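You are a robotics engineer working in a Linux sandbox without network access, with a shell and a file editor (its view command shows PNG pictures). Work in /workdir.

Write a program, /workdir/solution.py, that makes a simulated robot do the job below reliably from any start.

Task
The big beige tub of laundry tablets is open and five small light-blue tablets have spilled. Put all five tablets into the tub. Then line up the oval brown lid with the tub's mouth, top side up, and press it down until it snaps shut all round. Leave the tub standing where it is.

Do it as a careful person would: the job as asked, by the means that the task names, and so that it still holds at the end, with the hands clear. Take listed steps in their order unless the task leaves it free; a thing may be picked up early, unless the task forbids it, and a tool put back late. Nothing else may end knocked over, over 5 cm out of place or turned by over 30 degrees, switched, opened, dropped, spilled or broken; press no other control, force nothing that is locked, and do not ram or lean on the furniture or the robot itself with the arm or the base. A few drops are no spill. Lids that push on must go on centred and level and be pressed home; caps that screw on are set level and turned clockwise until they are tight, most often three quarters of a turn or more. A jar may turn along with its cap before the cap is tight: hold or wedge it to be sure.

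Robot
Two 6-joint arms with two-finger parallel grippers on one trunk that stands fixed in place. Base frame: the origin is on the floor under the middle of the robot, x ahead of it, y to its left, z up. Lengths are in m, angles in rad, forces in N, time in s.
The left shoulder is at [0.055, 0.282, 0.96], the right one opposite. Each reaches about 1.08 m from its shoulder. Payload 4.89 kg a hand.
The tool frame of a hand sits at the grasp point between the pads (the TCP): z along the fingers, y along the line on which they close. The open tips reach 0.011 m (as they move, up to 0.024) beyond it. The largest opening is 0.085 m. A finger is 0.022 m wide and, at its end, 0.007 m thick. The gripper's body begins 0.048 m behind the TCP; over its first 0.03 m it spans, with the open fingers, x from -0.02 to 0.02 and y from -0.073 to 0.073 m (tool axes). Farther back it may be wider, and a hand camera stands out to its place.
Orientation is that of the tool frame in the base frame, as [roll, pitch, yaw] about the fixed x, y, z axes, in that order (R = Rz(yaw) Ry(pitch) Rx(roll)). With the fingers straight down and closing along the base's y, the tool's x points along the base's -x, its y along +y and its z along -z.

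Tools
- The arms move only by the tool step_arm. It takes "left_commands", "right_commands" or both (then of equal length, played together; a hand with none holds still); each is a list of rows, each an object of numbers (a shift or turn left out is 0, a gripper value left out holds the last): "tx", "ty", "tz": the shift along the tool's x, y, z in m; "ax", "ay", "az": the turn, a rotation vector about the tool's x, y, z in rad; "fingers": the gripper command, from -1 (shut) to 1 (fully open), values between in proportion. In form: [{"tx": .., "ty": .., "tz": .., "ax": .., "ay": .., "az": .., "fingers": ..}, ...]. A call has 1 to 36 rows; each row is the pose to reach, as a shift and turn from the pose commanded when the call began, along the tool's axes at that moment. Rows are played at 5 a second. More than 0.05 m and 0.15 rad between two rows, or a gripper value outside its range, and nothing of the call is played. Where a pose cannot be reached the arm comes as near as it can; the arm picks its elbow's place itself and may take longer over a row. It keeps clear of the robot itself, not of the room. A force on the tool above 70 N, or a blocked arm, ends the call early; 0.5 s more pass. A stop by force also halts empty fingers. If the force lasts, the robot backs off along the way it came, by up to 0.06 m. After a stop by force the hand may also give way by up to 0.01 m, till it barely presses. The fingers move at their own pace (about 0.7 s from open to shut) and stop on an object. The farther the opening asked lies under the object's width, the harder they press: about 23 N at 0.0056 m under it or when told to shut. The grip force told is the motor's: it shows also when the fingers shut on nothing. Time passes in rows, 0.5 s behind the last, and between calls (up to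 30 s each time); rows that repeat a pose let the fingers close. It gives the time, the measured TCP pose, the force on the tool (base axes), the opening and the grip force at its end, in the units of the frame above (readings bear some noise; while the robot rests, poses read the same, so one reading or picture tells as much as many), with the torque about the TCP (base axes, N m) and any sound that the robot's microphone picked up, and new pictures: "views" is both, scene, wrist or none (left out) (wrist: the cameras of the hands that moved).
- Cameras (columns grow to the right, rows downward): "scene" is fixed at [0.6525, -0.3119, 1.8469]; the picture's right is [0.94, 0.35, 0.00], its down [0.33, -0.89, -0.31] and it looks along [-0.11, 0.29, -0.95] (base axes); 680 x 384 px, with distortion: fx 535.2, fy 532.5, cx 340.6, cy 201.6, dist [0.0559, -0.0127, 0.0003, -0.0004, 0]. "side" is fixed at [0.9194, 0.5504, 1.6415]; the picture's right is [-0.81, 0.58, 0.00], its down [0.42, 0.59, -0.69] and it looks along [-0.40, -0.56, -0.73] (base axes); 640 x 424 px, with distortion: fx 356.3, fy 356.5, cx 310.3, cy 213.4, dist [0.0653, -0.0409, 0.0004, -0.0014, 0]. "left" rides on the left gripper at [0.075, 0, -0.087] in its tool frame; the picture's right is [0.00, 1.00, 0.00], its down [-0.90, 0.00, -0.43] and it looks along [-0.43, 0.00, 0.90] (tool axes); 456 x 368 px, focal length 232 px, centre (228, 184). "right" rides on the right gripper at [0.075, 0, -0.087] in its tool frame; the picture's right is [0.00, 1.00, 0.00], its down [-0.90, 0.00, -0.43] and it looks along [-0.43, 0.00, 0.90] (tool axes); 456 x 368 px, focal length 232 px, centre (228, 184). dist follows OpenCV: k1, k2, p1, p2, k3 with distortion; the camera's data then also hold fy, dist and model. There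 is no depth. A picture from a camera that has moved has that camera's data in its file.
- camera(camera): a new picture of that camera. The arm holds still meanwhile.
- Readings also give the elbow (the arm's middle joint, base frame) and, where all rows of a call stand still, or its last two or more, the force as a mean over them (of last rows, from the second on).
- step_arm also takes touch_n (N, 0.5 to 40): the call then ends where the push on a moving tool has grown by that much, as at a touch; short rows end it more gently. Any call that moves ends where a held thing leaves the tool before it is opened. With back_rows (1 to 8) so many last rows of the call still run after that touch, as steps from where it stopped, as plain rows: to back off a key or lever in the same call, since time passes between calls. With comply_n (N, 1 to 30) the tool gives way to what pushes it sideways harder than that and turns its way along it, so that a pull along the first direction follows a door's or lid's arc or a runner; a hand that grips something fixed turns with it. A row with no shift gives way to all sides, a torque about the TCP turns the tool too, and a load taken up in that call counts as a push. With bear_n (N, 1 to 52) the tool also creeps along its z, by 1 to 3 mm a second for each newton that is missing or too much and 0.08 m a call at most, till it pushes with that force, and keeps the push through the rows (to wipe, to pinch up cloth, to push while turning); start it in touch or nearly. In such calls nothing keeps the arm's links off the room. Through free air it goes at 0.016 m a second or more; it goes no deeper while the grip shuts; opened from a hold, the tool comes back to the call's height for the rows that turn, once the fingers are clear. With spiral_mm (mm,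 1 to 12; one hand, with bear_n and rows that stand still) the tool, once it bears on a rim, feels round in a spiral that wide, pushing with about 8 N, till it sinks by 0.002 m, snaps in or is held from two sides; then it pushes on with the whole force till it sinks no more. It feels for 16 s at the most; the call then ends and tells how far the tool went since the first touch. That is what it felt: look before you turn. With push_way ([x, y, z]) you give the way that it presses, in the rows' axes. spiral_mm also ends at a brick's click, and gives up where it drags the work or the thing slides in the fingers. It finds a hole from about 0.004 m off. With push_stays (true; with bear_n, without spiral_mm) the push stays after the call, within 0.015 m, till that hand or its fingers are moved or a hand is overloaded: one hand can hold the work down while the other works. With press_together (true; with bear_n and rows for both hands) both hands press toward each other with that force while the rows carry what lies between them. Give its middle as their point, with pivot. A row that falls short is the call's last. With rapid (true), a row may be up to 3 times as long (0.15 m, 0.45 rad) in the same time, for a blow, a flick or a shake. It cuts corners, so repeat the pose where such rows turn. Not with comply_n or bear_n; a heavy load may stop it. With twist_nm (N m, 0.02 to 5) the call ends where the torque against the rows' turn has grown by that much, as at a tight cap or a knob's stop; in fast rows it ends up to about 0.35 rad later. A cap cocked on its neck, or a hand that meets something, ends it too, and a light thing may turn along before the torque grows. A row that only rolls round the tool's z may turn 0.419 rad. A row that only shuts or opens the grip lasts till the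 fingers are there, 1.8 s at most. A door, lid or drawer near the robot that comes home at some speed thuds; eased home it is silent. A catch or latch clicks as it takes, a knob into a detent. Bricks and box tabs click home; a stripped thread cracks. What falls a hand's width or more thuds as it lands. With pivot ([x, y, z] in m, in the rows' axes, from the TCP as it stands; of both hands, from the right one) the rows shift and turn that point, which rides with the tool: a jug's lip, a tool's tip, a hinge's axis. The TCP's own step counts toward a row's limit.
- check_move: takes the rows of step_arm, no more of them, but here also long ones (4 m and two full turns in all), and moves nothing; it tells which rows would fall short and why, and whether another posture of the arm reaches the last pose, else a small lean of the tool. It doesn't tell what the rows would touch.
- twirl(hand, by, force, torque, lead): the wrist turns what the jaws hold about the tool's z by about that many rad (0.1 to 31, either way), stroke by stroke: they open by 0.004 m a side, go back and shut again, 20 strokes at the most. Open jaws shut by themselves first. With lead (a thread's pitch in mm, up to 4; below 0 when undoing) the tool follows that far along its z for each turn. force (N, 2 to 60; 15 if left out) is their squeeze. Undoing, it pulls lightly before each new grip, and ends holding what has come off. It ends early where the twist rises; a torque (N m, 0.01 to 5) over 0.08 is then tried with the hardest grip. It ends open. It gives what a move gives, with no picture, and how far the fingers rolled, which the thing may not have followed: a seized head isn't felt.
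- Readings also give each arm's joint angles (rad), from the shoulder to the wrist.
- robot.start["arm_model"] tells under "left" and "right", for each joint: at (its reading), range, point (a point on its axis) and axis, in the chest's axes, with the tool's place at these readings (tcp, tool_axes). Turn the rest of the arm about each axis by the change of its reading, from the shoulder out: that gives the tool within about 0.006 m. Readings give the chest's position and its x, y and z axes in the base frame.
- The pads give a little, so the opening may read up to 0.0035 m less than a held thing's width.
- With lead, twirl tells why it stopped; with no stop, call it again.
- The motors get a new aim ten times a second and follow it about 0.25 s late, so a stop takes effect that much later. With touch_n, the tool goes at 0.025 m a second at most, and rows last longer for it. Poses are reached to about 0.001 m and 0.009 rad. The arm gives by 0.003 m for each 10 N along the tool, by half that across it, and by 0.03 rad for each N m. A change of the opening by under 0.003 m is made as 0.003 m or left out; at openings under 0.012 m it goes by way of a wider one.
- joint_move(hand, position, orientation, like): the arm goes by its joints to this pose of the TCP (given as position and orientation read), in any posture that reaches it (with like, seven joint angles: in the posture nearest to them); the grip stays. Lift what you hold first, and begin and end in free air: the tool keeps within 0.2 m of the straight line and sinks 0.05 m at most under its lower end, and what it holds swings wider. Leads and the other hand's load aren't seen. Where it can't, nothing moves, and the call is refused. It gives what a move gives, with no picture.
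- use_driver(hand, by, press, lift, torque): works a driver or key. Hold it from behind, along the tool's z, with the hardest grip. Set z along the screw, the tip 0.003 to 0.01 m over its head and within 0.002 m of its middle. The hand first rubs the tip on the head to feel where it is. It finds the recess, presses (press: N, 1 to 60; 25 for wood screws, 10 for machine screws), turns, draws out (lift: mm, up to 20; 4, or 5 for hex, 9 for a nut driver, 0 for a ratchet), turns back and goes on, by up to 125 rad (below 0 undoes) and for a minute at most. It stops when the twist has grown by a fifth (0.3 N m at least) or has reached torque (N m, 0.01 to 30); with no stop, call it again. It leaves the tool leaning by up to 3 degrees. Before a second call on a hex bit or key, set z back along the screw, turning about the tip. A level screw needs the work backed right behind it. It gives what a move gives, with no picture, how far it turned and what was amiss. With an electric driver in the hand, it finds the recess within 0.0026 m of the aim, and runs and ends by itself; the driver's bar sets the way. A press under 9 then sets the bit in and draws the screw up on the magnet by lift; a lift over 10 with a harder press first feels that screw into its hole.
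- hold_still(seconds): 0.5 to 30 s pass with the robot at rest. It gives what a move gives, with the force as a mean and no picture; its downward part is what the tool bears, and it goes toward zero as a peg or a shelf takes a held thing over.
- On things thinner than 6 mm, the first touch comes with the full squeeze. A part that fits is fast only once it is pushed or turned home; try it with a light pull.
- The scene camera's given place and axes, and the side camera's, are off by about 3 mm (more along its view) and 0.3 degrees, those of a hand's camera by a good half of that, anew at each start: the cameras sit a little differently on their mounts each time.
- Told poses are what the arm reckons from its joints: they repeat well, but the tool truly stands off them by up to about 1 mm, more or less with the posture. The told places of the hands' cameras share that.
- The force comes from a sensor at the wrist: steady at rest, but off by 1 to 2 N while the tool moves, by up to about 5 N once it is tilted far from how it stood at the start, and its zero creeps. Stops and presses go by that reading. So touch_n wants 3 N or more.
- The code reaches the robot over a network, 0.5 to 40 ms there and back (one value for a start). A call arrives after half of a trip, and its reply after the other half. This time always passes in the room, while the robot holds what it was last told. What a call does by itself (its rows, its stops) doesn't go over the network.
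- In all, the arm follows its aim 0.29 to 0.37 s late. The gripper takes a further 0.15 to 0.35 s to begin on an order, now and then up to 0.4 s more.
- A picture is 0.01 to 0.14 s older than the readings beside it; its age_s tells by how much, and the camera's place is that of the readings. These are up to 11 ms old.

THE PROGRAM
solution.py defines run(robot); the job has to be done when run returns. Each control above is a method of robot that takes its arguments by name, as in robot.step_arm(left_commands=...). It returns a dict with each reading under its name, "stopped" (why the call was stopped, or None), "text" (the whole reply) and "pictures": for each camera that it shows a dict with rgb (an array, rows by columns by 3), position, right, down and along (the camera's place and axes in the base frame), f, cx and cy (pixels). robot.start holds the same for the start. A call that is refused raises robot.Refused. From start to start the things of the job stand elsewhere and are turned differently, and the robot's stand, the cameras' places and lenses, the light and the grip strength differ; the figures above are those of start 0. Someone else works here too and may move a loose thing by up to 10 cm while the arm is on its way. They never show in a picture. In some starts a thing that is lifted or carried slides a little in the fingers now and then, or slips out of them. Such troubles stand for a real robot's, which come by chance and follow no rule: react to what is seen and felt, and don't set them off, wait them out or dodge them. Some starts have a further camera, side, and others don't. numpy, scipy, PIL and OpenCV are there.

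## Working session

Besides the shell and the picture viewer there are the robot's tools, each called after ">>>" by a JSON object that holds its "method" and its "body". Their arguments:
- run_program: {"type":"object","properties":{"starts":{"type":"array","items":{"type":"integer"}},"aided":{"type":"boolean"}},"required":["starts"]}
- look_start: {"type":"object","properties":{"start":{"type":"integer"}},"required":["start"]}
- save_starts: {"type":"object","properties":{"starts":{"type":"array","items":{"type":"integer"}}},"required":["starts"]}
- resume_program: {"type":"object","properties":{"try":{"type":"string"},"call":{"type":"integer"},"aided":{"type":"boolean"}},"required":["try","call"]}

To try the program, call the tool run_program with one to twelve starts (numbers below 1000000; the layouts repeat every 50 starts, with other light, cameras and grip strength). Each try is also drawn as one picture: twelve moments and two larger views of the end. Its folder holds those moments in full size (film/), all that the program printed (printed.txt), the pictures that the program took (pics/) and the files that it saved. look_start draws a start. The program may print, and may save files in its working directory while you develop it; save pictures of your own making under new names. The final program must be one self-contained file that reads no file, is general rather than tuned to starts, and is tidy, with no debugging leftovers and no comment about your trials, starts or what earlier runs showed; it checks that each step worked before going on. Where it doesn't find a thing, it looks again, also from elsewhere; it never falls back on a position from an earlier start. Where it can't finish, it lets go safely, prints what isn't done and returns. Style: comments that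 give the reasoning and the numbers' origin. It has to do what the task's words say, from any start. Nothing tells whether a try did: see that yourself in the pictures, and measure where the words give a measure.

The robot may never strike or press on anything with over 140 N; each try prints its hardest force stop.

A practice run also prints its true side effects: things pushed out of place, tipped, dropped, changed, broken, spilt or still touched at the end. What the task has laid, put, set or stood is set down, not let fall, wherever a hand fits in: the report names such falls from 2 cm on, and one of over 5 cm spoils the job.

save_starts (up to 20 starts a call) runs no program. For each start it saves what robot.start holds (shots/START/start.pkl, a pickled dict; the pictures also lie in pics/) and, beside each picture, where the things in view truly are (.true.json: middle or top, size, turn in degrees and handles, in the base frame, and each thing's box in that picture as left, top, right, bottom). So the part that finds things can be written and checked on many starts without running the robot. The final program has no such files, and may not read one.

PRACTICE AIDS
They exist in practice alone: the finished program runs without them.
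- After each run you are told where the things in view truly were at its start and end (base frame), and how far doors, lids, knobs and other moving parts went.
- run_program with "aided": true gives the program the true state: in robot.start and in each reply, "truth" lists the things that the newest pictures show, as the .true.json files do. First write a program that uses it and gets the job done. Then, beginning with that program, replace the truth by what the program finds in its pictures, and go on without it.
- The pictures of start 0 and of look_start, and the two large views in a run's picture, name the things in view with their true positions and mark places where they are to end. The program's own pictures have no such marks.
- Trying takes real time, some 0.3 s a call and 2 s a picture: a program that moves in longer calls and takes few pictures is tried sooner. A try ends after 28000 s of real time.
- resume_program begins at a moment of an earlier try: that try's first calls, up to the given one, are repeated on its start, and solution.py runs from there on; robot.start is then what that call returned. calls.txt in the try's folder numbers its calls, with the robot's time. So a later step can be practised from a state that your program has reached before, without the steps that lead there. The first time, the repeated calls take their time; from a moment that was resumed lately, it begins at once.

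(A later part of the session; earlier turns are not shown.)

```bash
cd /workdir && cat dev/e_job.py; cat build.sh; cat dev/z_trace.py
```

```text
# ------------------------------------------------------------------------------------------------
# The job
# ------------------------------------------------------------------------------------------------
LOOK = 0.17             # from this far the lid or the mouth just fills a hand camera's free part
SURE = 0.6              # the blue print on the iron's carton scores up to 0.45 as a tablet
PROUD = 0.002           # a centred lid rides this much above the rim until it is pressed home
CENTRED = 0.002         # a lid nearer than this to the mouth's middle settles there by itself
ALIGNED = 0.05
HARDEST_PRESS = 55      # a push fit takes up to 45; the robot stops at 70


class Unfinished(Exception):
    """The job cannot be brought to its end."""


class Job:
    def __init__(self, robot):
        self.robot = robot
        self.arms = {side: Arm(robot, side) for side in BASES}
        self.room = None
        self.in_tub = 0
        self.failed_grasps = []
        self.empty_places = []      # where a near look found no tablet after all
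        self.taken_at = None        # the pose at which the present load was taken
        self.lettering = None
        self.height_error = 0.0     # how much too high the camera that read the lettering saw the lid
        self.carry = None           # how the lid was last carried
        self.lid_home = None        # and from where
        self.snap_force = HARDEST_PRESS
        self.lid_shut = False

    # ---- looking ---------------------------------------------------------------------------------
    def view(self, camera):
        arm = self.arms.get(camera)
        view = View(self.robot.camera(camera=camera)["pictures"][camera], arm and (arm.pose[:3], arm.axes, arm.opening))
        return view.place(self.room.corner, self.room.tub) if self.room else view

    def all_views(self):
        return [self.view(camera) for camera in self.robot.start["pictures"]]

    def rest(self, arm):
        if travel(arm.pose - REST[arm.side]) > 0.02:
            arm.go(self.room, REST[arm.side])
        arm.grip(OPEN)

    def rest_both(self):
        for arm in self.arms.values():
            self.rest(arm)

    def use(self, side):
        """The arm on that side, once the other one is out of its way."""
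        self.rest(self.arms[OTHER[side]])
        return self.arms[side]

    def look_at(self, side, target, distance, yaws=np.arange(12) * np.pi / 6):
        """A picture of the target from that hand, or None where it cannot get a view."""
        arm = self.use(side)
        pose = viewpoint(self.room, side, target, distance, yaws)
        if pose is None:
            return None
        arm.grip(OPEN)
        arm.go(self.room, pose)
        return self.view(side)

    def find_room(self):
        """Board and tub. Until they are known, the hands stay at their resting height."""
        for ahead, inward in ((0, 0), (0.2, 0.12), (0.3, 0), (-0.08, 0.15)):
            for side, arm in self.arms.items():
                arm.slide(REST[side] + [ahead, -np.sign(BASES[side][1]) * inward, 0, 0, 0, 0], stride=0.04)
            views = self.all_views()
            corner = find_board(views)
            tub = corner is not None and find_tub([view.place(corner) for view in views], corner)
            if tub:
                self.room = Room(self.arms, corner, tub)
                self.note_things(views)
                self.rest_both()
                return
        raise Unfinished("the open tub is nowhere to be seen")

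    def note_things(self, views):
        """Lid and loose tablets, roughly, from wide views."""
        room = self.room
        views = [view.place(room.corner, room.tub) for view in views]
        sightings = [tablet for view in views for tablet in find_tablets(view)
                     if tablet.score > SURE or all(apart(tablet.centre, place) > 0.02 for place in self.empty_places)]
        room.tablets = distinct(sorted(sightings, key=lambda tablet: -tablet.score))
        lids = [find_lid(views, BOARD_Z, room.corner + [0.0, -0.9], room.corner + [0.34, 0.0])]
        if self.carry:
            lids.append(find_lid(views, RIM_Z, room.tub.centre[:2] - 0.05, room.tub.centre[:2] + 0.05))
        room.lid = max(filter(None, lids), key=lambda lid: lid.score, default=None)

    def survey(self):
        """Look over everything afresh, with the hands out of the way."""
        room = self.room
        self.rest_both()
        views = self.all_views()
        self.note_things(views)
        if room.lid is None or not on_tub(room.lid):
            # What a hand measured from close by is better than this, unless the tub has moved.
            tub = find_tub([view.place(room.corner) for view in views], room.corner)
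            if tub and (apart(tub.centre, room.tub.centre) > 0.005 or abs(wrap(tub.yaw - room.tub.yaw, np.pi)) > 0.07):
                room.tub = tub
                self.note_things(views)

    def note_tablets(self, view):
        """A near view replaces what was known of the tablets in it, and adds those farther off."""
        def plain_to_see(tablet):
            return (np.linalg.norm(tablet.centre - view.position) < 0.3
                    and view.shows(tablet.centre + oval_points((0.015, 0.015), count=6)).all())

        seen = find_tablets(view)
        self.room.tablets = distinct([tablet for tablet in seen if plain_to_see(tablet)]
                                     + [tablet for tablet in self.room.tablets if not plain_to_see(tablet)] + seen)

    # ---- tablets ---------------------------------------------------------------------------------
    def gather_tablets(self):
        for _ in range(4 * TABLET_COUNT):
            try:
                choice = self.in_tub < TABLET_COUNT and (self.next_tablet() or self.search_tablets())
                if not choice:
                    self.survey()
                    break
                self.put_in_tub(self.take_tablet(*choice))
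            except Hitch as hitch:
                self.recover(hitch)
        if any(tablet.score > SURE for tablet in self.room.tablets):
            raise Unfinished("a tablet is still outside, so the tub stays open")

    def next_tablet(self):
        """A tablet and its grasp, or None. Of the surest sightings, the one farthest from the tub
        comes first: that frees the way to the others."""
        room = self.room
        surest = sorted(room.tablets, key=lambda tablet: -tablet.score)[:TABLET_COUNT - self.in_tub]
        others = [tablet for tablet in room.tablets if all(tablet is not sure for sure in surest)]
        for tablet in sorted(surest, key=lambda tablet: -apart(tablet.centre, room.tub.centre)) + others:
            grasp = tablet_grasp(room, tablet, self.failed_grasps)
            if grasp:
                return tablet, grasp
        return None

    def search_tablets(self):
        """Look over everything, then round the tub and along the board's edges from close by."""
        room = self.room
        self.survey()
        places = [room.tub.centre[:2] + offset for offset in ((0, 0.2), (0.14, 0), (-0.14, 0), (0, -0.17))]
        places += [room.corner + offset for offset in ((0.05, 0), (0.33, 0), (0.36, -0.2), (0.1, -0.65))]
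        for place in places:
            choice = self.next_tablet()
            if choice:
                return choice
            for side in sorted(BASES, key=lambda side: apart(place, BASES[side])):
                view = self.look_at(side, np.r_[place, BOARD_Z], 0.33)
                if view:
                    self.note_tablets(view)
                    break
        return self.next_tablet()

    def stand_off(self, grasp):
        arm = self.use(grasp.side)
        arm.grip(grasp.opening)
        if travel(shifted(grasp.pose, STAND_OFF) - arm.pose) > 0.03:
            arm.go(self.room, shifted(grasp.pose, STAND_OFF))
        return arm

    def take_tablet(self, tablet, grasp):
        """Close in on a tablet till a near look finds it where expected; gives the arm that holds it."""
        room = self.room
        for _ in range(3):
            expected = tablet.centre
            self.note_tablets(self.view(self.stand_off(grasp).side))
            tablet = min(room.tablets, key=lambda seen: apart(seen.centre, expected), default=None)
            if tablet is None or apart(tablet.centre, expected) > 0.13:
                self.empty_places.append(expected)
                raise Hitch("a tablet is not where it was seen")
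            grasp = tablet_grasp(room, tablet, self.failed_grasps)
            if grasp is None:
                raise Hitch("no hand can get at a tablet")
            if apart(tablet.centre, expected) < 0.012:
                break
        else:
            raise Hitch("a tablet does not keep its place")

        arm = self.stand_off(grasp)
        self.failed_grasps.append(grasp.pose)       # until it has proved good
        arm.slide(shifted(grasp.pose, 0.8 * STAND_OFF), grasp.pose, touch_n=6)
        arm.grip(0)
        if not arm.holds(grasp.width):
            arm.grip(grasp.opening)
            raise Hitch("the fingers missed a tablet")
        self.failed_grasps.pop()
        room.tablets = [other for other in room.tablets if other is not tablet]
        arm.load, self.taken_at = "tablet", grasp.pose
        arm.slide(grasp.pose + 0.006 * UP, shifted(grasp.pose, STAND_OFF) + 0.006 * UP)
        return arm

    def put_in_tub(self, arm):
        """Check the mouth from just above it, then let the tablet go as deep down as the hand fits."""
        room, width = self.room, arm.opening
        release = width + 0.012
        for _ in range(3):
            poses = release_poses(room, arm.side, release)
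            if poses is None:
                raise Hitch(f"the {arm.side} hand cannot get into the tub")
            arm.go(room, poses[0])
            view = self.view(arm.side)
            tub = fit_mouth([view], room.tub)
            if tub.score < 0.5:
                views = [view, self.view("scene"), self.view(OTHER[arm.side])]
                tub = find_tub([view.place(room.corner) for view in views], room.corner)
            if tub is None:
                raise Hitch("the tub's mouth does not show")
            room.tub, before = tub, room.tub
            if tub.score >= 0.5 and apart(tub.centre, before.centre) < 0.012:
                break
        else:
            raise Hitch("the tub does not keep its place")

        poses = release_poses(room, arm.side, release)
        if poses is None:
            raise Hitch(f"the {arm.side} hand cannot get into the tub")
        arm.slide(*poses, touch_n=5)
        if not arm.holds(width):
            arm.lose_load()
        arm.load = None
        arm.grip(release)
        self.in_tub += 1
        arm.slide(poses[0], stride=0.02)

    # ---- lid -------------------------------------------------------------------------------------
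    def close_tub(self):
        """Each round does the step that the lid's present state calls for."""
        for _ in range(16):
            try:
                if self.has_snapped():
                    for along in (0.036, -0.036):       # the flat top's ends, so that it is shut all round
                        self.press_lid(along)
                    self.lid_shut = True
                    return
                if self.room.lid is None:
                    raise Hitch("the lid is not to be seen")
                if not on_tub(self.room.lid):
                    self.carry_lid()
                elif not self.lid_lies_true():
                    self.lift_and_lay(self.room.tub)
                else:
                    self.press_lid(0)
                    if not self.has_snapped():
                        self.lift_and_lay(self.lid_home)        # so that the mouth can be measured anew
            except Hitch as hitch:
                self.recover(hitch)

    def has_snapped(self):
        return any("snap" in sound for arm in self.arms.values() for sound in arm.heard)

    def carry_lid(self):
        """Bring the lid from the board to the tub, or to where the other hand can take it on."""
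        room = self.room
        self.rest_both()
        carry = lid_carry(room)
        if carry is None:
            raise Hitch("no hand can bring the lid to the tub")
        if on_tub(carry.place):
            self.measure_mouth(carry.side, pinch_pose(carry.side, carry.place, carry.place_end)[3])
            carry = carry._replace(place=room.tub)
        if self.measure_lid(carry.side, pinch_pose(carry.side, room.lid, carry.end)[3]):
            self.carry, self.lid_home = carry, room.lid._replace(yaw=room.lid.yaw + (carry.end - carry.place_end) * np.pi)
            self.pinch_lid(self.arms[carry.side], carry.end)
            self.lay_lid(self.arms[carry.side], carry.place, carry.place_end)

    def measure_mouth(self, side, yaw):
        """The hand that is to place the lid looks at the mouth turned as it will be then, so
        that its camera's error is the same in both measurements and drops out."""
        room = self.room
        view = self.look_at(side, room.tub.centre, LOOK, [yaw])
        tub = view and fit_mouth([view], fit_mouth([view], room.tub), 0.002)
        if not tub or tub.score < 0.6:
            raise Hitch("the tub's mouth does not show")
        room.tub = tub

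    def measure_lid(self, side, yaw):
        """The lid where it lies; tells whether that is top side up and about where it was expected."""
        room, expected = self.room, self.room.lid
        view = self.look_at(side, expected.centre + [0, 0, SKIRT_H], LOOK, [yaw])
        rough = view and find_lid([view], BOARD_Z, expected.centre[:2] - 0.11, expected.centre[:2] + 0.11)
        if not rough:
            raise Hitch("the lid is not where it was seen")
        room.lid = rough = rough._replace(yaw=expected.yaw + wrap(rough.yaw - expected.yaw, np.pi))
        if apart(rough.centre, expected.centre) > 0.015 or abs(rough.yaw - expected.yaw) > 0.25:
            return False

        lid = self.lettering is not None and follow_print(view, self.lettering, rough)
        known = lid and lid.score > 0.7
        if not known:
            lid = fit_lid(view, rough)
        if lid.score < 0.5:
            raise Hitch("the lid does not lie flat")
        room.lid = Oval(np.r_[lid.centre[:2], BOARD_Z], lid.yaw, lid.score)
        if read_print(view, lid).std() < 0.1:       # the lettering gives 0.24, the plain underside 0.015
            self.turn_lid_over()
            return False
        self.lettering = self.lettering if known else read_print(view, lid)
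        self.height_error = lid.centre[2] - BOARD_Z
        return True

    def turn_lid_over(self):
        turn = lid_turn(self.room)
        if turn is None:
            raise Hitch("the lid lies upside down, and no hand can turn it")
        side, end, lean, goal = turn
        arm = self.use(side)
        self.pinch_lid(arm, end, lean)
        arm.go(self.room, goal + 0.025 * UP)
        with suppress(Hitch):       # it is down at a touch too
            arm.slide(goal, touch_n=3)
        arm.load = None
        arm.grip(OPEN)
        arm.slide(shifted(arm.pose, 0.4 * STAND_OFF))
        self.survey()

    def see_lid(self, view, expected):
        lid = view and follow_print(view, self.lettering, expected)
        if not lid or lid.score < 0.7:
            raise Hitch("the lid is not level where it should be")
        return lid._replace(centre=lid.centre - [0, 0, self.height_error])

    def pinch_lid(self, arm, end, lean=0.0):
        """Come down where the lid is narrower, slide in, pinch and lift. The width tells the depth."""
        room = self.room
        pinch = pinch_pose(arm.side, room.lid, end, lean)
        outside = pinch + CLEAR_OF_LID * outward(pinch)
        arm.grip(OPEN)
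        arm.go(room, outside + 0.028 * UP)
        arm.slide(outside, touch_n=5)
        for _ in range(3):
            arm.slide(pinch, stride=0.003)
            arm.settle(pinch)
            arm.grip(0.078)                 # no farther, or a shallow pinch would squirt the lid out
            if arm.squeeze > 5 and arm.opening > PINCH_WIDTH - 0.0018:
                lift = 0.012 if on_tub(room.lid) else 0.025
                arm.load, self.taken_at, room.lid = "slanting lid" if lean else "lid", pinch, None
                arm.grip(0)
                arm.slide(pinch + lift * UP, stride=0.006)
                return
            pinch = pinch - (PINCH_WIDTH - arm.opening) * outward(pinch)
            arm.grip(OPEN)
        raise Hitch("the fingers get no hold of the lid")

    def lay_lid(self, arm, place, end):
        """Line the lid up and level it by the picture, lower it to just over its rest, and let go.

        The pinch holds no push from below, so the lid is not pressed on while it is held. Where
        it slides in the fingers, the opening shrinks and its far end droops by up to 0.01.
        """
        rest = np.r_[place.centre[:2], RIM_Z + PROUD if on_tub(place) else place.centre[2]]
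        over = pinch_pose(arm.side, place._replace(centre=rest), end) + 0.022 * UP
        if travel(arm.pose - over) > 0.06:
            arm.go(self.room, over)
        for above in (0.006, 0.0006, 0.0006):
            width, in_hand = arm.opening, shifted(arm.pose, [PINCH_FROM_MIDDLE, 0, PINCH_HEIGHT])[:3]
            held = self.see_lid(self.view(arm.side), Oval(in_hand, arm.pose[3], 1))
            turn = turn_z(wrap(place.yaw - held.yaw, np.pi)) @ Rotation.from_rotvec(-held.tilt).as_matrix()
            goal = pose_of(arm.side, rest + turn @ (arm.pose[:3] - held.centre), turn @ arm.axes) + above * UP
            arm.slide(goal, stride=0.004)
            if above < 0.001:
                arm.settle(goal)
                if arm.opening > width - 0.0007:
                    break
        if not arm.holds(PINCH_WIDTH):
            arm.lose_load()
        arm.load, self.room.lid = None, place
        arm.grip(OPEN)
        arm.slide(*goal + CLEAR_OF_LID * outward(goal) + np.outer([0.003, 0.025], UP), stride=0.006)

    def lid_lies_true(self):
        """Whether the lid lies on the rim centred, in line and level, seen from where the mouth was measured."""
        room, (side, _, _, end) = self.room, self.carry
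        view = self.look_at(side, room.tub.centre, LOOK, [pinch_pose(side, room.tub, end)[3]])
        lid = self.see_lid(view, room.lid)
        askew = wrap(lid.yaw - room.tub.yaw, np.pi)
        room.lid = Oval(np.r_[lid.centre[:2], np.clip(lid.centre[2], RIM_Z, RIM_Z + 0.004)], room.tub.yaw + askew, 1)
        return apart(lid.centre, room.tub.centre) < CENTRED and max(abs(askew), np.linalg.norm(lid.tilt)) < ALIGNED

    def lift_and_lay(self, place):
        """Take the loose lid off the rim by the end that was held before, and lay it down again."""
        arm = self.arms[self.carry.side]
        self.pinch_lid(arm, self.carry.place_end)
        self.lay_lid(arm, place, self.carry.place_end)

    def press_lid(self, along):
        """Press with shut fingers, that far from the middle, till the lid snaps; from then on as hard as that took."""
        room, arm = self.room, self.arms[self.carry.side]
        top = np.r_[room.tub.centre[:2], RIM_Z + LID_H] + turn_z(room.tub.yaw) @ [along, 0, 0]
        over = press_pose(room, arm.side, top)
        arm.grip(0)
        arm.go(room, over)
        idle, depth, loose = arm.force[2], 0, not self.has_snapped()
        # Arm and fingers give by 0.001 for each 1.8 N, so a step of 0.004 adds 7 N.
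        while arm.force[2] - idle < self.snap_force and arm.pose[2] > over[2] - 0.02 and depth < 0.06:
            step = 0.004 if depth else 0.014
            arm.sink(step)
            depth += step
            if loose and self.has_snapped():
                self.snap_force = arm.force[2] - idle
        arm.sink(-depth - 0.015)

    # ---- trouble and end -------------------------------------------------------------------------
    def let_go(self):
        """Put a load back where it came from, and back each low hand off along its fingers."""
        for arm in self.arms.values():
            if arm.load:
                load = arm.load
                with suppress(Hitch):       # a touch or a slip ends the way down early
                    arm.go(self.room, shifted(self.taken_at, 0.4 * STAND_OFF))
                    arm.slide(self.taken_at + 0.001 * UP, touch_n=5)
                arm.load = None
                arm.grip(arm.opening + 0.012 if load == "tablet" else OPEN)
            if arm.pose[2] < RIM_Z + 0.045 and self.room.margins(arm.side, arm.pose[None], arm.opening)[0] < 0.02:
                arm.slide(shifted(arm.pose, 0.8 * STAND_OFF))

    def recover(self, hitch):
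        for _ in range(3):
            print(f"Trying again: {hitch}.")
            try:
                self.let_go()
                self.survey()
                return
            except Hitch as another:
                hitch = another
        raise Unfinished(hitch)

    def report(self):
        if self.in_tub < TABLET_COUNT:
            print(f"Not done for sure: only {self.in_tub} of {TABLET_COUNT} tablets were put into the tub by hand.")
        if not self.lid_shut:
            print("Not done: the lid is not shut.")


def run(robot):
    job = Job(robot)
    try:
        job.find_room()
        job.gather_tablets()
        job.close_tub()
        job.rest_both()
    except (Unfinished, Hitch, robot.Refused) as trouble:
        print(f"Stopped: {trouble}.")
        if job.room:
            with suppress(Hitch, robot.Refused):
                job.let_go()
                job.rest_both()
    job.report()
#!/bin/bash
cd /workdir; cat dev/a_head.py dev/b_vision.py dev/c_plan.py dev/d_arm.py dev/e_job.py > solution.py
[ "$1" = final ] || cat dev/z_trace.py >> solution.py
python -m py_compile solution.py && wc -l solution.py


# ======== development trace (not part of the program) ========
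import time as _t
def _f(x):
    if isinstance(x, Oval): return 'O(%s y%.1f s%.2f t%.1f)' % (None if x.centre is None else np.round(x.centre, 4).tolist(), np.degrees(x.yaw), x.score, np.degrees(np.linalg.norm(x.tilt)))
    if isinstance(x, Tablet): return 'T(%s y%.0f h%d s%.2f)' % (np.round(x.centre, 3).tolist()[:2], np.degrees(x.yaw), x.size[2] * 1000, x.score)
    if isinstance(x, Grasp): return 'G(%s m%.3f %s o%.3f w%.3f)' % (x.side, x.merit, np.round(x.pose, 3).tolist(), x.opening, x.width)
    if isinstance(x, np.ndarray): return str(np.round(x, 4).tolist())
    if isinstance(x, (list, tuple)): return '[' + ', '.join(map(_f, x)) + ']'
    if isinstance(x, float): return '%.3f' % x
    return str(x)
_LOG = open('trace.txt', 'w')
_N = [0]
def _p(*a): print(*a, file=_LOG, flush=True)
def _wrap(name):
    fn = globals()[name]
    def w(*a, **k):
        t = _t.process_time(); r = fn(*a, **k); _p('   ', name, _f(r), '%.1fs' % (_t.process_time() - t)); return r
    globals()[name] = w
for _n in 'find_board find_tub find_lid fit_mouth fit_lid follow_print find_tablets tablet_grasp lid_carry lid_turn'.split(): _wrap(_n)
def _wrapm(name):
    fn = getattr(Job, name)
    def w(self, *a, **k):
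        _p('>', name, *[str(x) for x in a if isinstance(x, (str, Exception))]); return fn(self, *a, **k)
    setattr(Job, name, w)
for _n in [n for n in vars(Job) if not n.startswith('_') and n not in ('view', 'all_views', 'rest', 'rest_both', 'stand_off', 'use', 'note_tablets', 'next_tablet', 'report') and callable(vars(Job)[n])]: _wrapm(_n)
class _Robot:
    def __init__(s, r): s.r = r; s.start = r.start; s.Refused = r.Refused
    def __getattr__(s, n): return getattr(s.r, n)
    def camera(s, camera):
        _N[0] += 1; _p('  #%d pic' % _N[0], camera); return s.r.camera(camera=camera)
    def step_arm(s, **k):
        _N[0] += 1; r = s.r.step_arm(**k)
        for h in ('left', 'right'):
            if h + '_commands' in k:
                p = pose_of(h, np.array(r[h + '_position']), Rotation.from_euler('xyz', r[h + '_orientation']).as_matrix())
                _p('  #%d t%.0f' % (_N[0], r['clock']), h[0], 'n%d' % len(k[h + '_commands']), _f(p[:3]), np.degrees(p[3:]).round(1).tolist(), 'F', r[h + '_ft_force'], 'w', r[h + '_grip_width'], r[h + '_grip_force'], (r['stopped'] or '')[:110],
                   *[l[:160] for l in r['text'].splitlines() if not l.startswith(('left_', 'right_', 'clock', 'chest', 'left joints', 'right joints', 'stopped'))])
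        return r
_run = run
def run(robot):
    _run(_Robot(robot)); _p('end')
```

```bash
cd /workdir && ./build.sh
```

```text
1453 solution.py
```

>>> {"method": "run_program", "body": {"starts": [52,58,59,67,68,69,70,71,55,56]}}

```text
start 52: the program ran to its end; ended at 246 s after 120 calls; force stops 0; side effects: none; picture: runs/025_start52/film.png
truly, at the start (base frame, m): laundry tablet middle [0.837, 0.214, 0.775], turned -84.0 degrees; laundry tablet tub middle [0.695, 0.042, 0.872], turned 92.0 degrees; laundry tablet middle [0.802, 0.284, 0.775], turned 24.0 degrees; laundry tablet middle [0.582, 0.264, 0.775], turned 24.0 degrees; laundry tablet middle [0.648, 0.347, 0.775], turned 18.0 degrees; laundry tablet middle [0.558, 0.016, 0.775], turned -133.0 degrees
truly, at the end (base frame, m): laundry tablet tub middle [0.696, 0.042, 0.872], turned 92.0 degrees
truly, parts that move: top desk drawer slides from 0 (shut) to 400 (open) mm: 0 at the start, 0 to 0 on the way, 0 at the end; contact plate of the iron dock slides from 0 (shut) to 4 (open) mm: -0 at the start, -0 to -0 on the way, -0 at the end; iron dial turns from 0 (shut) to 180 (open) degrees: 180 at the start, 180 to 180 on the way, 180 at the end; iron box lid turns from 0 (shut) to 110 (open) degrees: 100 at the start, 100 to 100 on the way, 100 at the end; iron box flap turns from 0 (shut) to 150 (open) degrees: 11.9 at the start, 11.9 to 11.9 on the way, 11.9 at the end; clothes peg jaw turns from 0 (shut) to 18 (open) degrees: -0 at the start, -0 to -0 on the way, -0 at the end; wide desk drawer slides from 0 (shut) to 400 (open) mm: 0 at the start, 0 to 0 on the way, 0 at the end; clothes peg jaw turns from 0 (shut) to 18 (open) degrees: -0 at the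 start, -0 to -0 on the way, -0 at the end

start 58: the program ran to its end; ended at 278 s after 130 calls; force stops 0; side effects: none; picture: runs/025_start58/film.png
truly, at the start (base frame, m): laundry tablet middle [0.663, 0.146, 0.775], turned 82.0 degrees; laundry tablet tub middle [0.782, -0.008, 0.872], turned 11.0 degrees; laundry tablet middle [0.813, 0.231, 0.775], turned -159.0 degrees; laundry tablet middle [0.815, 0.124, 0.775], turned 154.0 degrees; laundry tablet middle [0.736, 0.127, 0.775], turned 20.0 degrees; laundry tablet middle [0.621, 0.012, 0.775], turned -3.0 degrees
truly, at the end (base frame, m): laundry tablet tub middle [0.782, -0.008, 0.872], turned 11.0 degrees; laundry tablet middle [0.754, -0.046, 0.782], turned 163.0 degrees
truly, parts that move: contact plate of the iron dock slides from 0 (shut) to 4 (open) mm: -0 at the start, -0 to -0 on the way, -0 at the end; top desk drawer slides from 0 (shut) to 400 (open) mm: 0 at the start, 0 to 0 on the way, 0 at the end; iron dial turns from 0 (shut) to 180 (open) degrees: 180 at the start, 180 to 180 on the way, 180 at the end; iron box lid turns from 0 (shut) to 110 (open) degrees: 100 at the start, 100 to 100 on the way, 100 at the end; iron box flap turns from 0 (shut) to 150 (open) degrees: 11.9 at the start, 11.9 to 11.9 on the way, 11.9 at the end; wide desk drawer slides from 0 (shut) to 400 (open) mm: 0 at the start, 0 to 0 on the way, 0 at the end; clothes peg jaw turns from 0 (shut) to 18 (open) degrees: -0 at the start, -0 to -0 on the way, -0 at the end; clothes peg jaw turns from 0 (shut) to 18 (open) degrees: -0 at the start, -0 to -0 on the way, -0 at the end
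Trying again: the lid slipped out of the fingers.

start 59: the program ran to its end; ended at 253 s after 118 calls; force stops 0; side effects: none; picture: runs/025_start59/film.png
truly, at the start (base frame, m): laundry tablet middle [0.806, -0.033, 0.775], turned -86.0 degrees; laundry tablet tub middle [0.7, 0.01, 0.872], turned -90.0 degrees; laundry tablet middle [0.556, 0.275, 0.775], turned -138.0 degrees; laundry tablet middle [0.683, 0.278, 0.775], turned 55.0 degrees; laundry tablet middle [0.628, 0.201, 0.775], turned 138.0 degrees; laundry tablet middle [0.575, 0.075, 0.775], turned -20.0 degrees
truly, at the end (base frame, m): laundry tablet middle [0.709, -0.062, 0.79], turned 116.0 degrees; laundry tablet tub middle [0.701, 0.01, 0.872], turned -90.0 degrees; laundry tablet middle [0.664, 0.003, 0.789], turned 177.0 degrees
truly, parts that move: top desk drawer slides from 0 (shut) to 400 (open) mm: 0 at the start, 0 to 0 on the way, 0 at the end; contact plate of the iron dock slides from 0 (shut) to 4 (open) mm: -0 at the start, -0 to -0 on the way, -0 at the end; iron dial turns from 0 (shut) to 180 (open) degrees: 180 at the start, 180 to 180 on the way, 180 at the end; iron box lid turns from 0 (shut) to 110 (open) degrees: 100 at the start, 100 to 100 on the way, 100 at the end; iron box flap turns from 0 (shut) to 150 (open) degrees: 11.9 at the start, 11.9 to 11.9 on the way, 11.9 at the end; wide desk drawer slides from 0 (shut) to 400 (open) mm: 0 at the start, 0 to 0 on the way, 0 at the end; clothes peg jaw turns from 0 (shut) to 18 (open) degrees: -0 at the start, -0 to -0 on the way, -0 at the end; clothes peg jaw turns from 0 (shut) to 18 (open) degrees: -0 at the start, -0 to -0 on the way, -0 at the end

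start 67: the program ran to its end; ended at 258 s after 127 calls; force stops 0; side effects: none; picture: runs/025_start67/film.png
truly, at the start (base frame, m): laundry tablet middle [0.81, 0.106, 0.775], turned 89.0 degrees; laundry tablet tub middle [0.704, -0.065, 0.872], turned 170.0 degrees; laundry tablet middle [0.653, 0.269, 0.775], turned -157.0 degrees; laundry tablet middle [0.654, 0.169, 0.775], turned 78.0 degrees; laundry tablet middle [0.793, 0.187, 0.775], turned 24.0 degrees; laundry tablet middle [0.574, 0.072, 0.775], turned 54.0 degrees
truly, at the end (base frame, m): laundry tablet tub middle [0.705, -0.065, 0.872], turned 169.0 degrees
truly, parts that move: top desk drawer slides from 0 (shut) to 400 (open) mm: 0 at the start, 0 to 0 on the way, 0 at the end; contact plate of the iron dock slides from 0 (shut) to 4 (open) mm: -0 at the start, -0 to -0 on the way, -0 at the end; iron dial turns from 0 (shut) to 180 (open) degrees: 180 at the start, 180 to 180 on the way, 180 at the end; iron box flap turns from 0 (shut) to 150 (open) degrees: 11.9 at the start, 11.9 to 11.9 on the way, 11.9 at the end; iron box lid turns from 0 (shut) to 110 (open) degrees: 100 at the start, 100 to 100 on the way, 100 at the end; clothes peg jaw turns from 0 (shut) to 18 (open) degrees: -0 at the start, -0 to -0 on the way, -0 at the end; clothes peg jaw turns from 0 (shut) to 18 (open) degrees: -0 at the start, -0 to -0 on the way, -0 at the end; wide desk drawer slides from 0 (shut) to 400 (open) mm: 0 at the start, 0 to 0 on the way, 0 at the end
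Trying again: the fingers missed a tablet.

start 68: the program ran to its end; ended at 239 s after 116 calls; force stops 0; side effects: none; picture: runs/025_start68/film.png
truly, at the start (base frame, m): laundry tablet middle [0.757, 0.184, 0.775], turned -83.0 degrees; laundry tablet tub middle [0.643, 0.041, 0.872], turned -3.0 degrees; laundry tablet middle [0.769, 0.258, 0.775], turned 127.0 degrees; laundry tablet middle [0.547, 0.284, 0.775], turned -168.0 degrees; laundry tablet middle [0.83, 0.235, 0.775], turned 116.0 degrees; laundry tablet middle [0.701, 0.247, 0.775], turned 123.0 degrees
truly, at the end (base frame, m): laundry tablet tub middle [0.643, 0.041, 0.872], turned -3.0 degrees
truly, parts that move: iron dial turns from 0 (shut) to 180 (open) degrees: 180 at the start, 180 to 180 on the way, 180 at the end; contact plate of the iron dock slides from 0 (shut) to 4 (open) mm: -0 at the start, -0 to -0 on the way, -0 at the end; top desk drawer slides from 0 (shut) to 400 (open) mm: 0 at the start, 0 to 0 on the way, 0 at the end; iron box lid turns from 0 (shut) to 110 (open) degrees: 100 at the start, 100 to 100 on the way, 100 at the end; wide desk drawer slides from 0 (shut) to 400 (open) mm: 0 at the start, 0 to 0 on the way, 0 at the end; iron box flap turns from 0 (shut) to 150 (open) degrees: 11.9 at the start, 11.9 to 11.9 on the way, 11.9 at the end; clothes peg jaw turns from 0 (shut) to 18 (open) degrees: -0 at the start, -0 to -0 on the way, -0 at the end; clothes peg jaw turns from 0 (shut) to 18 (open) degrees: -0 at the start, -0 to -0 on the way, -0 at the end

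start 69: the program ran to its end; ended at 282 s after 130 calls; force stops 0; side effects: none; picture: runs/025_start69/film.png
truly, at the start (base frame, m): laundry tablet middle [0.838, 0.111, 0.775], turned 58.0 degrees; laundry tablet tub middle [0.707, -0.056, 0.872], turned 13.0 degrees; laundry tablet middle [0.655, 0.232, 0.775], turned 91.0 degrees; laundry tablet middle [0.818, 0.25, 0.775], turned -101.0 degrees; laundry tablet middle [0.835, 0.189, 0.775], turned -51.0 degrees; laundry tablet middle [0.756, 0.097, 0.775], turned 156.0 degrees
truly, at the end (base frame, m): laundry tablet tub middle [0.706, -0.057, 0.872], turned 13.0 degrees
truly, parts that move: contact plate of the iron dock slides from 0 (shut) to 4 (open) mm: -0 at the start, -0 to -0 on the way, -0 at the end; iron dial turns from 0 (shut) to 180 (open) degrees: 180 at the start, 180 to 180 on the way, 180 at the end; top desk drawer slides from 0 (shut) to 400 (open) mm: 0 at the start, 0 to 0 on the way, 0 at the end; iron box lid turns from 0 (shut) to 110 (open) degrees: 100 at the start, 100 to 100 on the way, 100 at the end; iron box flap turns from 0 (shut) to 150 (open) degrees: 11.9 at the start, 11.9 to 11.9 on the way, 11.9 at the end; clothes peg jaw turns from 0 (shut) to 18 (open) degrees: -0 at the start, -0 to -0 on the way, -0 at the end; clothes peg jaw turns from 0 (shut) to 18 (open) degrees: -0 at the start, -0 to -0 on the way, -0 at the end; wide desk drawer slides from 0 (shut) to 400 (open) mm: 0 at the start, 0 to 0 on the way, 0 at the end
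Trying again: the fingers missed a tablet.

start 70: the program ran to its end; ended at 270 s after 131 calls; force stops 0; side effects: none; picture: runs/025_start70/film.png
truly, at the start (base frame, m): laundry tablet middle [0.74, 0.342, 0.775], turned -55.0 degrees; laundry tablet tub middle [0.747, 0.022, 0.872], turned -88.0 degrees; laundry tablet middle [0.692, 0.283, 0.775], turned -108.0 degrees; laundry tablet middle [0.718, 0.168, 0.775], turned -162.0 degrees; laundry tablet middle [0.609, 0.102, 0.775], turned 81.0 degrees; laundry tablet middle [0.79, 0.206, 0.775], turned 36.0 degrees
truly, at the end (base frame, m): laundry tablet tub middle [0.747, 0.022, 0.872], turned -88.0 degrees
truly, parts that move: top desk drawer slides from 0 (shut) to 400 (open) mm: 0 at the start, 0 to 0 on the way, 0 at the end; contact plate of the iron dock slides from 0 (shut) to 4 (open) mm: -0 at the start, -0 to -0 on the way, -0 at the end; iron box lid turns from 0 (shut) to 110 (open) degrees: 100 at the start, 100 to 100 on the way, 100 at the end; iron box flap turns from 0 (shut) to 150 (open) degrees: 11.9 at the start, 11.9 to 11.9 on the way, 11.9 at the end; clothes peg jaw turns from 0 (shut) to 18 (open) degrees: -0 at the start, -0 to -0 on the way, -0 at the end; clothes peg jaw turns from 0 (shut) to 18 (open) degrees: -0 at the start, -0 to -0 on the way, -0 at the end; clothes peg jaw turns from 0 (shut) to 18 (open) degrees: -0 at the start, -0 to -0 on the way, -0 at the end; wide desk drawer slides from 0 (shut) to 400 (open) mm: 0 at the start, 0 to 0 on the way, 0 at the end
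Trying again: the fingers missed a tablet.

start 71: the program ran to its end; ended at 247 s after 116 calls; force stops 0; side effects: none; picture: runs/025_start71/film.png
truly, at the start (base frame, m): laundry tablet middle [0.908, 0.077, 0.775], turned 39.0 degrees; laundry tablet tub middle [0.76, 0.055, 0.872], turned -3.0 degrees; laundry tablet middle [0.815, 0.167, 0.775], turned -11.0 degrees; laundry tablet middle [0.794, 0.29, 0.775], turned 60.0 degrees; laundry tablet middle [0.648, 0.237, 0.775], turned 168.0 degrees; laundry tablet middle [0.712, 0.185, 0.775], turned 73.0 degrees
truly, at the end (base frame, m): laundry tablet tub middle [0.76, 0.055, 0.872], turned -3.0 degrees
truly, parts that move: top desk drawer slides from 0 (shut) to 400 (open) mm: 0 at the start, 0 to 0 on the way, 0 at the end; contact plate of the iron dock slides from 0 (shut) to 4 (open) mm: -0 at the start, -0 to -0 on the way, -0 at the end; iron dial turns from 0 (shut) to 180 (open) degrees: 180 at the start, 180 to 180 on the way, 180 at the end; iron box lid turns from 0 (shut) to 110 (open) degrees: 100 at the start, 100 to 100 on the way, 100 at the end; iron box flap turns from 0 (shut) to 150 (open) degrees: 11.9 at the start, 11.9 to 11.9 on the way, 11.9 at the end; wide desk drawer slides from 0 (shut) to 400 (open) mm: 0 at the start, 0 to 0 on the way, 0 at the end; clothes peg jaw turns from 0 (shut) to 18 (open) degrees: -0 at the start, -0 to -0 on the way, -0 at the end; clothes peg jaw turns from 0 (shut) to 18 (open) degrees: -0 at the start, -0 to -0 on the way, -0 at the end

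start 55: the program ran to its end; ended at 262 s after 128 calls; force stops 0; side effects: none; picture: runs/025_start55/film.png
truly, at the start (base frame, m): laundry tablet middle [0.816, 0.185, 0.775], turned -151.0 degrees; laundry tablet tub middle [0.778, -0.019, 0.872], turned -176.0 degrees; laundry tablet middle [0.608, 0.289, 0.775], turned -68.0 degrees; laundry tablet middle [0.626, 0.135, 0.775], turned 23.0 degrees; laundry tablet middle [0.875, 0.12, 0.775], turned 114.0 degrees; laundry tablet middle [0.842, 0.254, 0.775], turned -97.0 degrees
truly, at the end (base frame, m): laundry tablet tub middle [0.778, -0.019, 0.872], turned -176.0 degrees
truly, parts that move: top desk drawer slides from 0 (shut) to 400 (open) mm: 0 at the start, 0 to 0 on the way, 0 at the end; contact plate of the iron dock slides from 0 (shut) to 4 (open) mm: -0 at the start, -0 to -0 on the way, -0 at the end; iron dial turns from 0 (shut) to 180 (open) degrees: 180 at the start, 180 to 180 on the way, 180 at the end; iron box lid turns from 0 (shut) to 110 (open) degrees: 100 at the start, 100 to 100 on the way, 100 at the end; iron box flap turns from 0 (shut) to 150 (open) degrees: 11.9 at the start, 11.9 to 11.9 on the way, 11.9 at the end; clothes peg jaw turns from 0 (shut) to 18 (open) degrees: -0 at the start, -0 to -0 on the way, -0 at the end; clothes peg jaw turns from 0 (shut) to 18 (open) degrees: -0 at the start, -0 to -0 on the way, -0 at the end; wide desk drawer slides from 0 (shut) to 400 (open) mm: 0 at the start, 0 to 0 on the way, 0 at the end
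Trying again: the lid slipped out of the fingers.

start 56: the program ran to its end; ended at 298 s after 138 calls; force stops 0; side effects: none; picture: runs/025_start56/film.png
truly, at the start (base frame, m): laundry tablet middle [0.885, 0.196, 0.775], turned 145.0 degrees; laundry tablet tub middle [0.773, -0.018, 0.872], turned 158.0 degrees; laundry tablet middle [0.752, 0.233, 0.775], turned -61.0 degrees; laundry tablet middle [0.608, 0.246, 0.775], turned 22.0 degrees; laundry tablet middle [0.82, 0.217, 0.775], turned 130.0 degrees; laundry tablet middle [0.608, 0.186, 0.775], turned 16.0 degrees
truly, at the end (base frame, m): laundry tablet tub middle [0.773, -0.018, 0.872], turned 158.0 degrees
truly, parts that move: top desk drawer slides from 0 (shut) to 400 (open) mm: 0 at the start, 0 to 0 on the way, 0 at the end; contact plate of the iron dock slides from 0 (shut) to 4 (open) mm: -0 at the start, -0 to -0 on the way, -0 at the end; iron dial turns from 0 (shut) to 180 (open) degrees: 180 at the start, 180 to 180 on the way, 180 at the end; iron box lid turns from 0 (shut) to 110 (open) degrees: 100 at the start, 100 to 100 on the way, 100 at the end; iron box flap turns from 0 (shut) to 150 (open) degrees: 11.9 at the start, 11.9 to 11.9 on the way, 11.9 at the end; wide desk drawer slides from 0 (shut) to 400 (open) mm: 0 at the start, 0 to 0 on the way, 0 at the end; clothes peg jaw turns from 0 (shut) to 18 (open) degrees: -0 at the start, -0 to -0 on the way, -0 at the end; clothes peg jaw turns from 0 (shut) to 18 (open) degrees: -0 at the start, -0 to -0 on the way, -0 at the end
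Trying again: the tablet slipped out of the fingers.
Trying again: the tablet slipped out of the fingers.
```

```bash
cd /workdir && for s in 52 58 59 67 68 69 70 71 55 56; do echo "== $s: $(grep -c 'heard' runs/025_start$s/trace.txt) $(grep -o 'heard.*' runs/025_start$s/trace.txt | tr '\n' ';')"; done; for s in 67 69 70; do echo "=== $s"; grep -n -B14 -A8 '> recover' runs/025_start$s/trace.txt | cut -c1-260; done
```

```text
== 52: 5 heard: thud;heard: thud;heard: thud;heard: thud;heard: snap;
== 58: 5 heard: thud;heard: thud;heard: thud;heard: thud;heard: snap;
== 59: 6 heard: thud;heard: thud;heard: thud;heard: thud;heard: thud;heard: snap;
== 67: 6 heard: thud;heard: thud;heard: thud;heard: thud;heard: thud;heard: snap;
== 68: 6 heard: thud;heard: thud;heard: thud;heard: thud;heard: thud;heard: snap;
== 69: 5 heard: thud;heard: thud;heard: thud;heard: thud;heard: snap;
== 70: 5 heard: thud;heard: thud;heard: thud;heard: thud;heard: snap;
== 71: 5 heard: thud;heard: thud;heard: thud;heard: thud;heard: snap;
== 55: 6 heard: thud;heard: thud;heard: thud;heard: thud;heard: thud;heard: snap;
== 56: 6 heard: thud;heard: thud;heard: thud;heard: thud;heard: thud;heard: snap;
=== 67
15-    find_tablets [T([0.575, 0.074] y46 h18 s0.53), T([0.793, 0.182] y106 h18 s0.34)] 1.0s
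16-    find_tablets [T([0.577, 0.074] y46 h18 s0.53), T([0.796, 0.19] y14 h18 s0.45), T([0.655, 0.272] y4 h18 s0.35)] 1.2s
17-    find_lid O([0.651, -0.249, 0.766] y90.0 s0.87 t0.0) 0.4s
18-> gather_tablets
19-    tablet_grasp G(left m0.019 [0.652, 0.264, 0.792, 0.454, 0.0, 0.0] o0.052 w0.028) 0.1s
20-> take_tablet
21-  #7 t11 l n2 [0.3998, 0.3999, 1.2199] [0.0, 0.0, -0.0] F [0.0, -0.2, 0.4] w 0.0525 0.0 
22-  #8 t14 l n13 [0.6524, 0.2639, 0.862] [25.8, -0.1, -0.1] F [-0.3, 0.0, 0.2] w 0.0525 0.1 
23-  #9 pic left
24-    find_tablets [T([0.652, 0.268] y24 h18 s0.72), T([0.654, 0.171] y74 h18 s0.65)] 1.1s
25-    tablet_grasp G(left m0.023 [0.652, 0.268, 0.792, 0.419, 0.0, 0.0] o0.052 w0.028) 0.1s
26-  #10 t19 l n7 [0.6518, 0.2689, 0.793] [24.2, -0.1, -0.0] F [0.0, 0.1, 0.5] w 0.0525 0.0 
27-  #11 t21 l n2 [0.6518, 0.2689, 0.793] [24.2, -0.1, -0.0] F [0.1, 0.1, 0.4] w 0.0 19.6 
28-  #12 t22 l n2 [0.6518, 0.2689, 0.793] [24.2, -0.1, -0.0] F [0.1, 0.1, 0.4] w 0.0525 0.0 
29:> recover the fingers missed a tablet
30-> let_go
31-  #13 t24 l n6 [0.6515, 0.2689, 0.8491] [24.2, -0.1, -0.0] F [0.2, 0.1, -0.4] w 0.0525 0.1 
32-> survey
33-  #14 t28 l n13 [0.3986, 0.399, 1.2188] [0.1, 0.5, 0.1] F [0.4, 0.1, -0.6] w 0.0525 0.0 
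34-  #15 t29 l n2 [0.3987, 0.399, 1.2187] [0.1, 0.4, 0.1] F [0.5, 0.1, -0.5] w 0.0851 0.1 
35-  #16 pic scene
36-  #17 pic right
37-  #18 pic left
=== 69
84-  #48 t118 l n11 [0.7053, -0.0533, 0.928] [102.4, 0.1, -0.1] F [-0.3, -0.5, -0.5] w 0.0281 24.5 
85-  #49 t120 l n2 [0.7053, -0.0532, 0.9281] [102.4, 0.1, -0.1] F [-0.3, -0.3, -0.1] w 0.0404 0.0  heard: thud
86-  #50 t122 l n7 [0.7043, -0.0538, 1.0378] [102.4, 0.1, -0.1] F [-0.1, -0.4, -0.1] w 0.0404 0.1 
87-    tablet_grasp G(left m0.019 [0.751, 0.103, 0.795, -0.419, 0.274, -0.122] o0.052 w0.028) 0.1s
88-> take_tablet
89-  #51 t123 l n2 [0.7044, -0.0538, 1.0378] [102.4, 0.1, -0.1] F [0.1, -0.3, -0.3] w 0.0524 0.0 
90-  #52 t131 l n33 [0.7329, 0.1114, 0.8622] [-24.1, 15.7, -6.8] F [-0.2, 0.5, 0.6] w 0.0524 0.0 
91-  #53 pic left
92-    find_tablets [T([0.758, 0.098] y156 h18 s0.75)] 0.7s
93-    tablet_grasp G(left m0.021 [0.751, 0.101, 0.795, -0.419, 0.411, -0.183] o0.052 w0.028) 0.1s
94-  #54 t133 l n3 [0.723, 0.1134, 0.8576] [-24.1, 23.4, -10.8] F [0.3, 0.3, 0.6] w 0.0524 0.0 
95-  #55 t137 l n7 [0.7519, 0.1003, 0.7952] [-24.3, 23.7, -10.2] F [0.1, 0.7, 1.3] w 0.0524 0.0 
96-  #56 t138 l n2 [0.7519, 0.1003, 0.7952] [-24.3, 23.7, -10.2] F [0.2, 0.6, 1.2] w 0.0 20.2 
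97-  #57 t140 l n2 [0.7519, 0.1003, 0.7952] [-24.3, 23.7, -10.2] F [-0.1, 0.7, 1.2] w 0.052 0.0 
98:> recover the fingers missed a tablet
99-> let_go
100-  #58 t142 l n6 [0.7297, 0.1109, 0.8456] [-24.3, 23.7, -10.2] F [1.4, 0.0, 0.7] w 0.052 0.0 
101-> survey
102-  #59 t146 l n16 [0.4009, 0.4001, 1.2195] [0.1, -0.1, -0.4] F [0.1, -0.9, -1.1] w 0.052 0.0 
103-  #60 t147 l n2 [0.4008, 0.4003, 1.2195] [-0.0, -0.1, -0.4] F [-0.2, -0.6, -0.4] w 0.0848 0.0 
104-  #61 pic scene
105-  #62 pic right
106-  #63 pic left
=== 70
50-    fit_mouth O([0.7445, 0.0198, 0.9779] y91.3 s0.78 t0.0) 0.0s
51-  #27 t65 l n11 [0.7444, 0.0204, 0.9274] [-178.6, 0.1, -0.0] F [0.8, -0.6, -0.1] w 0.0279 22.5 
52-  #28 t67 l n2 [0.7444, 0.0204, 0.9273] [-178.6, 0.1, -0.0] F [0.4, -0.7, 0.2] w 0.0405 0.0  heard: thud
53-  #29 t69 l n7 [0.7446, 0.0196, 1.0381] [-178.6, 0.1, -0.0] F [-0.3, -0.2, -0.7] w 0.0405 0.1 
54-    tablet_grasp G(left m0.021 [0.791, 0.205, 0.792, -2.618, -0.0, -0.0] o0.052 w0.028) 0.1s
55-> take_tablet
56-  #30 t71 l n2 [0.7446, 0.0196, 1.0381] [-178.6, 0.1, -0.0] F [-0.1, -0.1, -0.9] w 0.0524 0.0 
57-  #31 t74 l n15 [0.7907, 0.2048, 0.863] [-150.2, -0.4, 0.3] F [0.6, -0.1, 0.0] w 0.0524 0.1 
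58-  #32 pic left
59-    find_tablets [T([0.789, 0.203] y36 h18 s0.75), T([0.719, 0.167] y22 h18 s0.57)] 0.9s
60-    tablet_grasp G(left m0.023 [0.789, 0.203, 0.792, -2.513, -0.0, -0.0] o0.052 w0.028) 0.1s
61-  #33 t79 l n9 [0.7888, 0.203, 0.792] [-143.9, 0.2, 0.0] F [0.2, -0.5, 0.2] w 0.0524 0.0 
62-  #34 t81 l n2 [0.7889, 0.203, 0.7921] [-143.9, 0.2, 0.0] F [0.3, -0.5, 0.5] w 0.0 19.1 
63-  #35 t82 l n2 [0.7889, 0.203, 0.7921] [-143.9, 0.2, 0.0] F [0.3, -0.3, 0.1] w 0.0524 0.0 
64:> recover the fingers missed a tablet
65-> let_go
66-  #36 t84 l n6 [0.7888, 0.2029, 0.8483] [-143.9, 0.2, 0.0] F [0.1, 0.0, -0.2] w 0.0524 0.2 
67-> survey
68-  #37 t90 l n22 [0.3994, 0.4011, 1.2197] [0.1, 0.0, -0.3] F [0.1, -0.7, 0.2] w 0.0524 0.0 
69-  #38 t91 l n2 [0.3994, 0.4011, 1.2198] [0.1, 0.1, -0.3] F [0.0, -0.8, -0.1] w 0.0853 0.1 
70-  #39 pic scene
71-  #40 pic right
72-  #41 pic left
```

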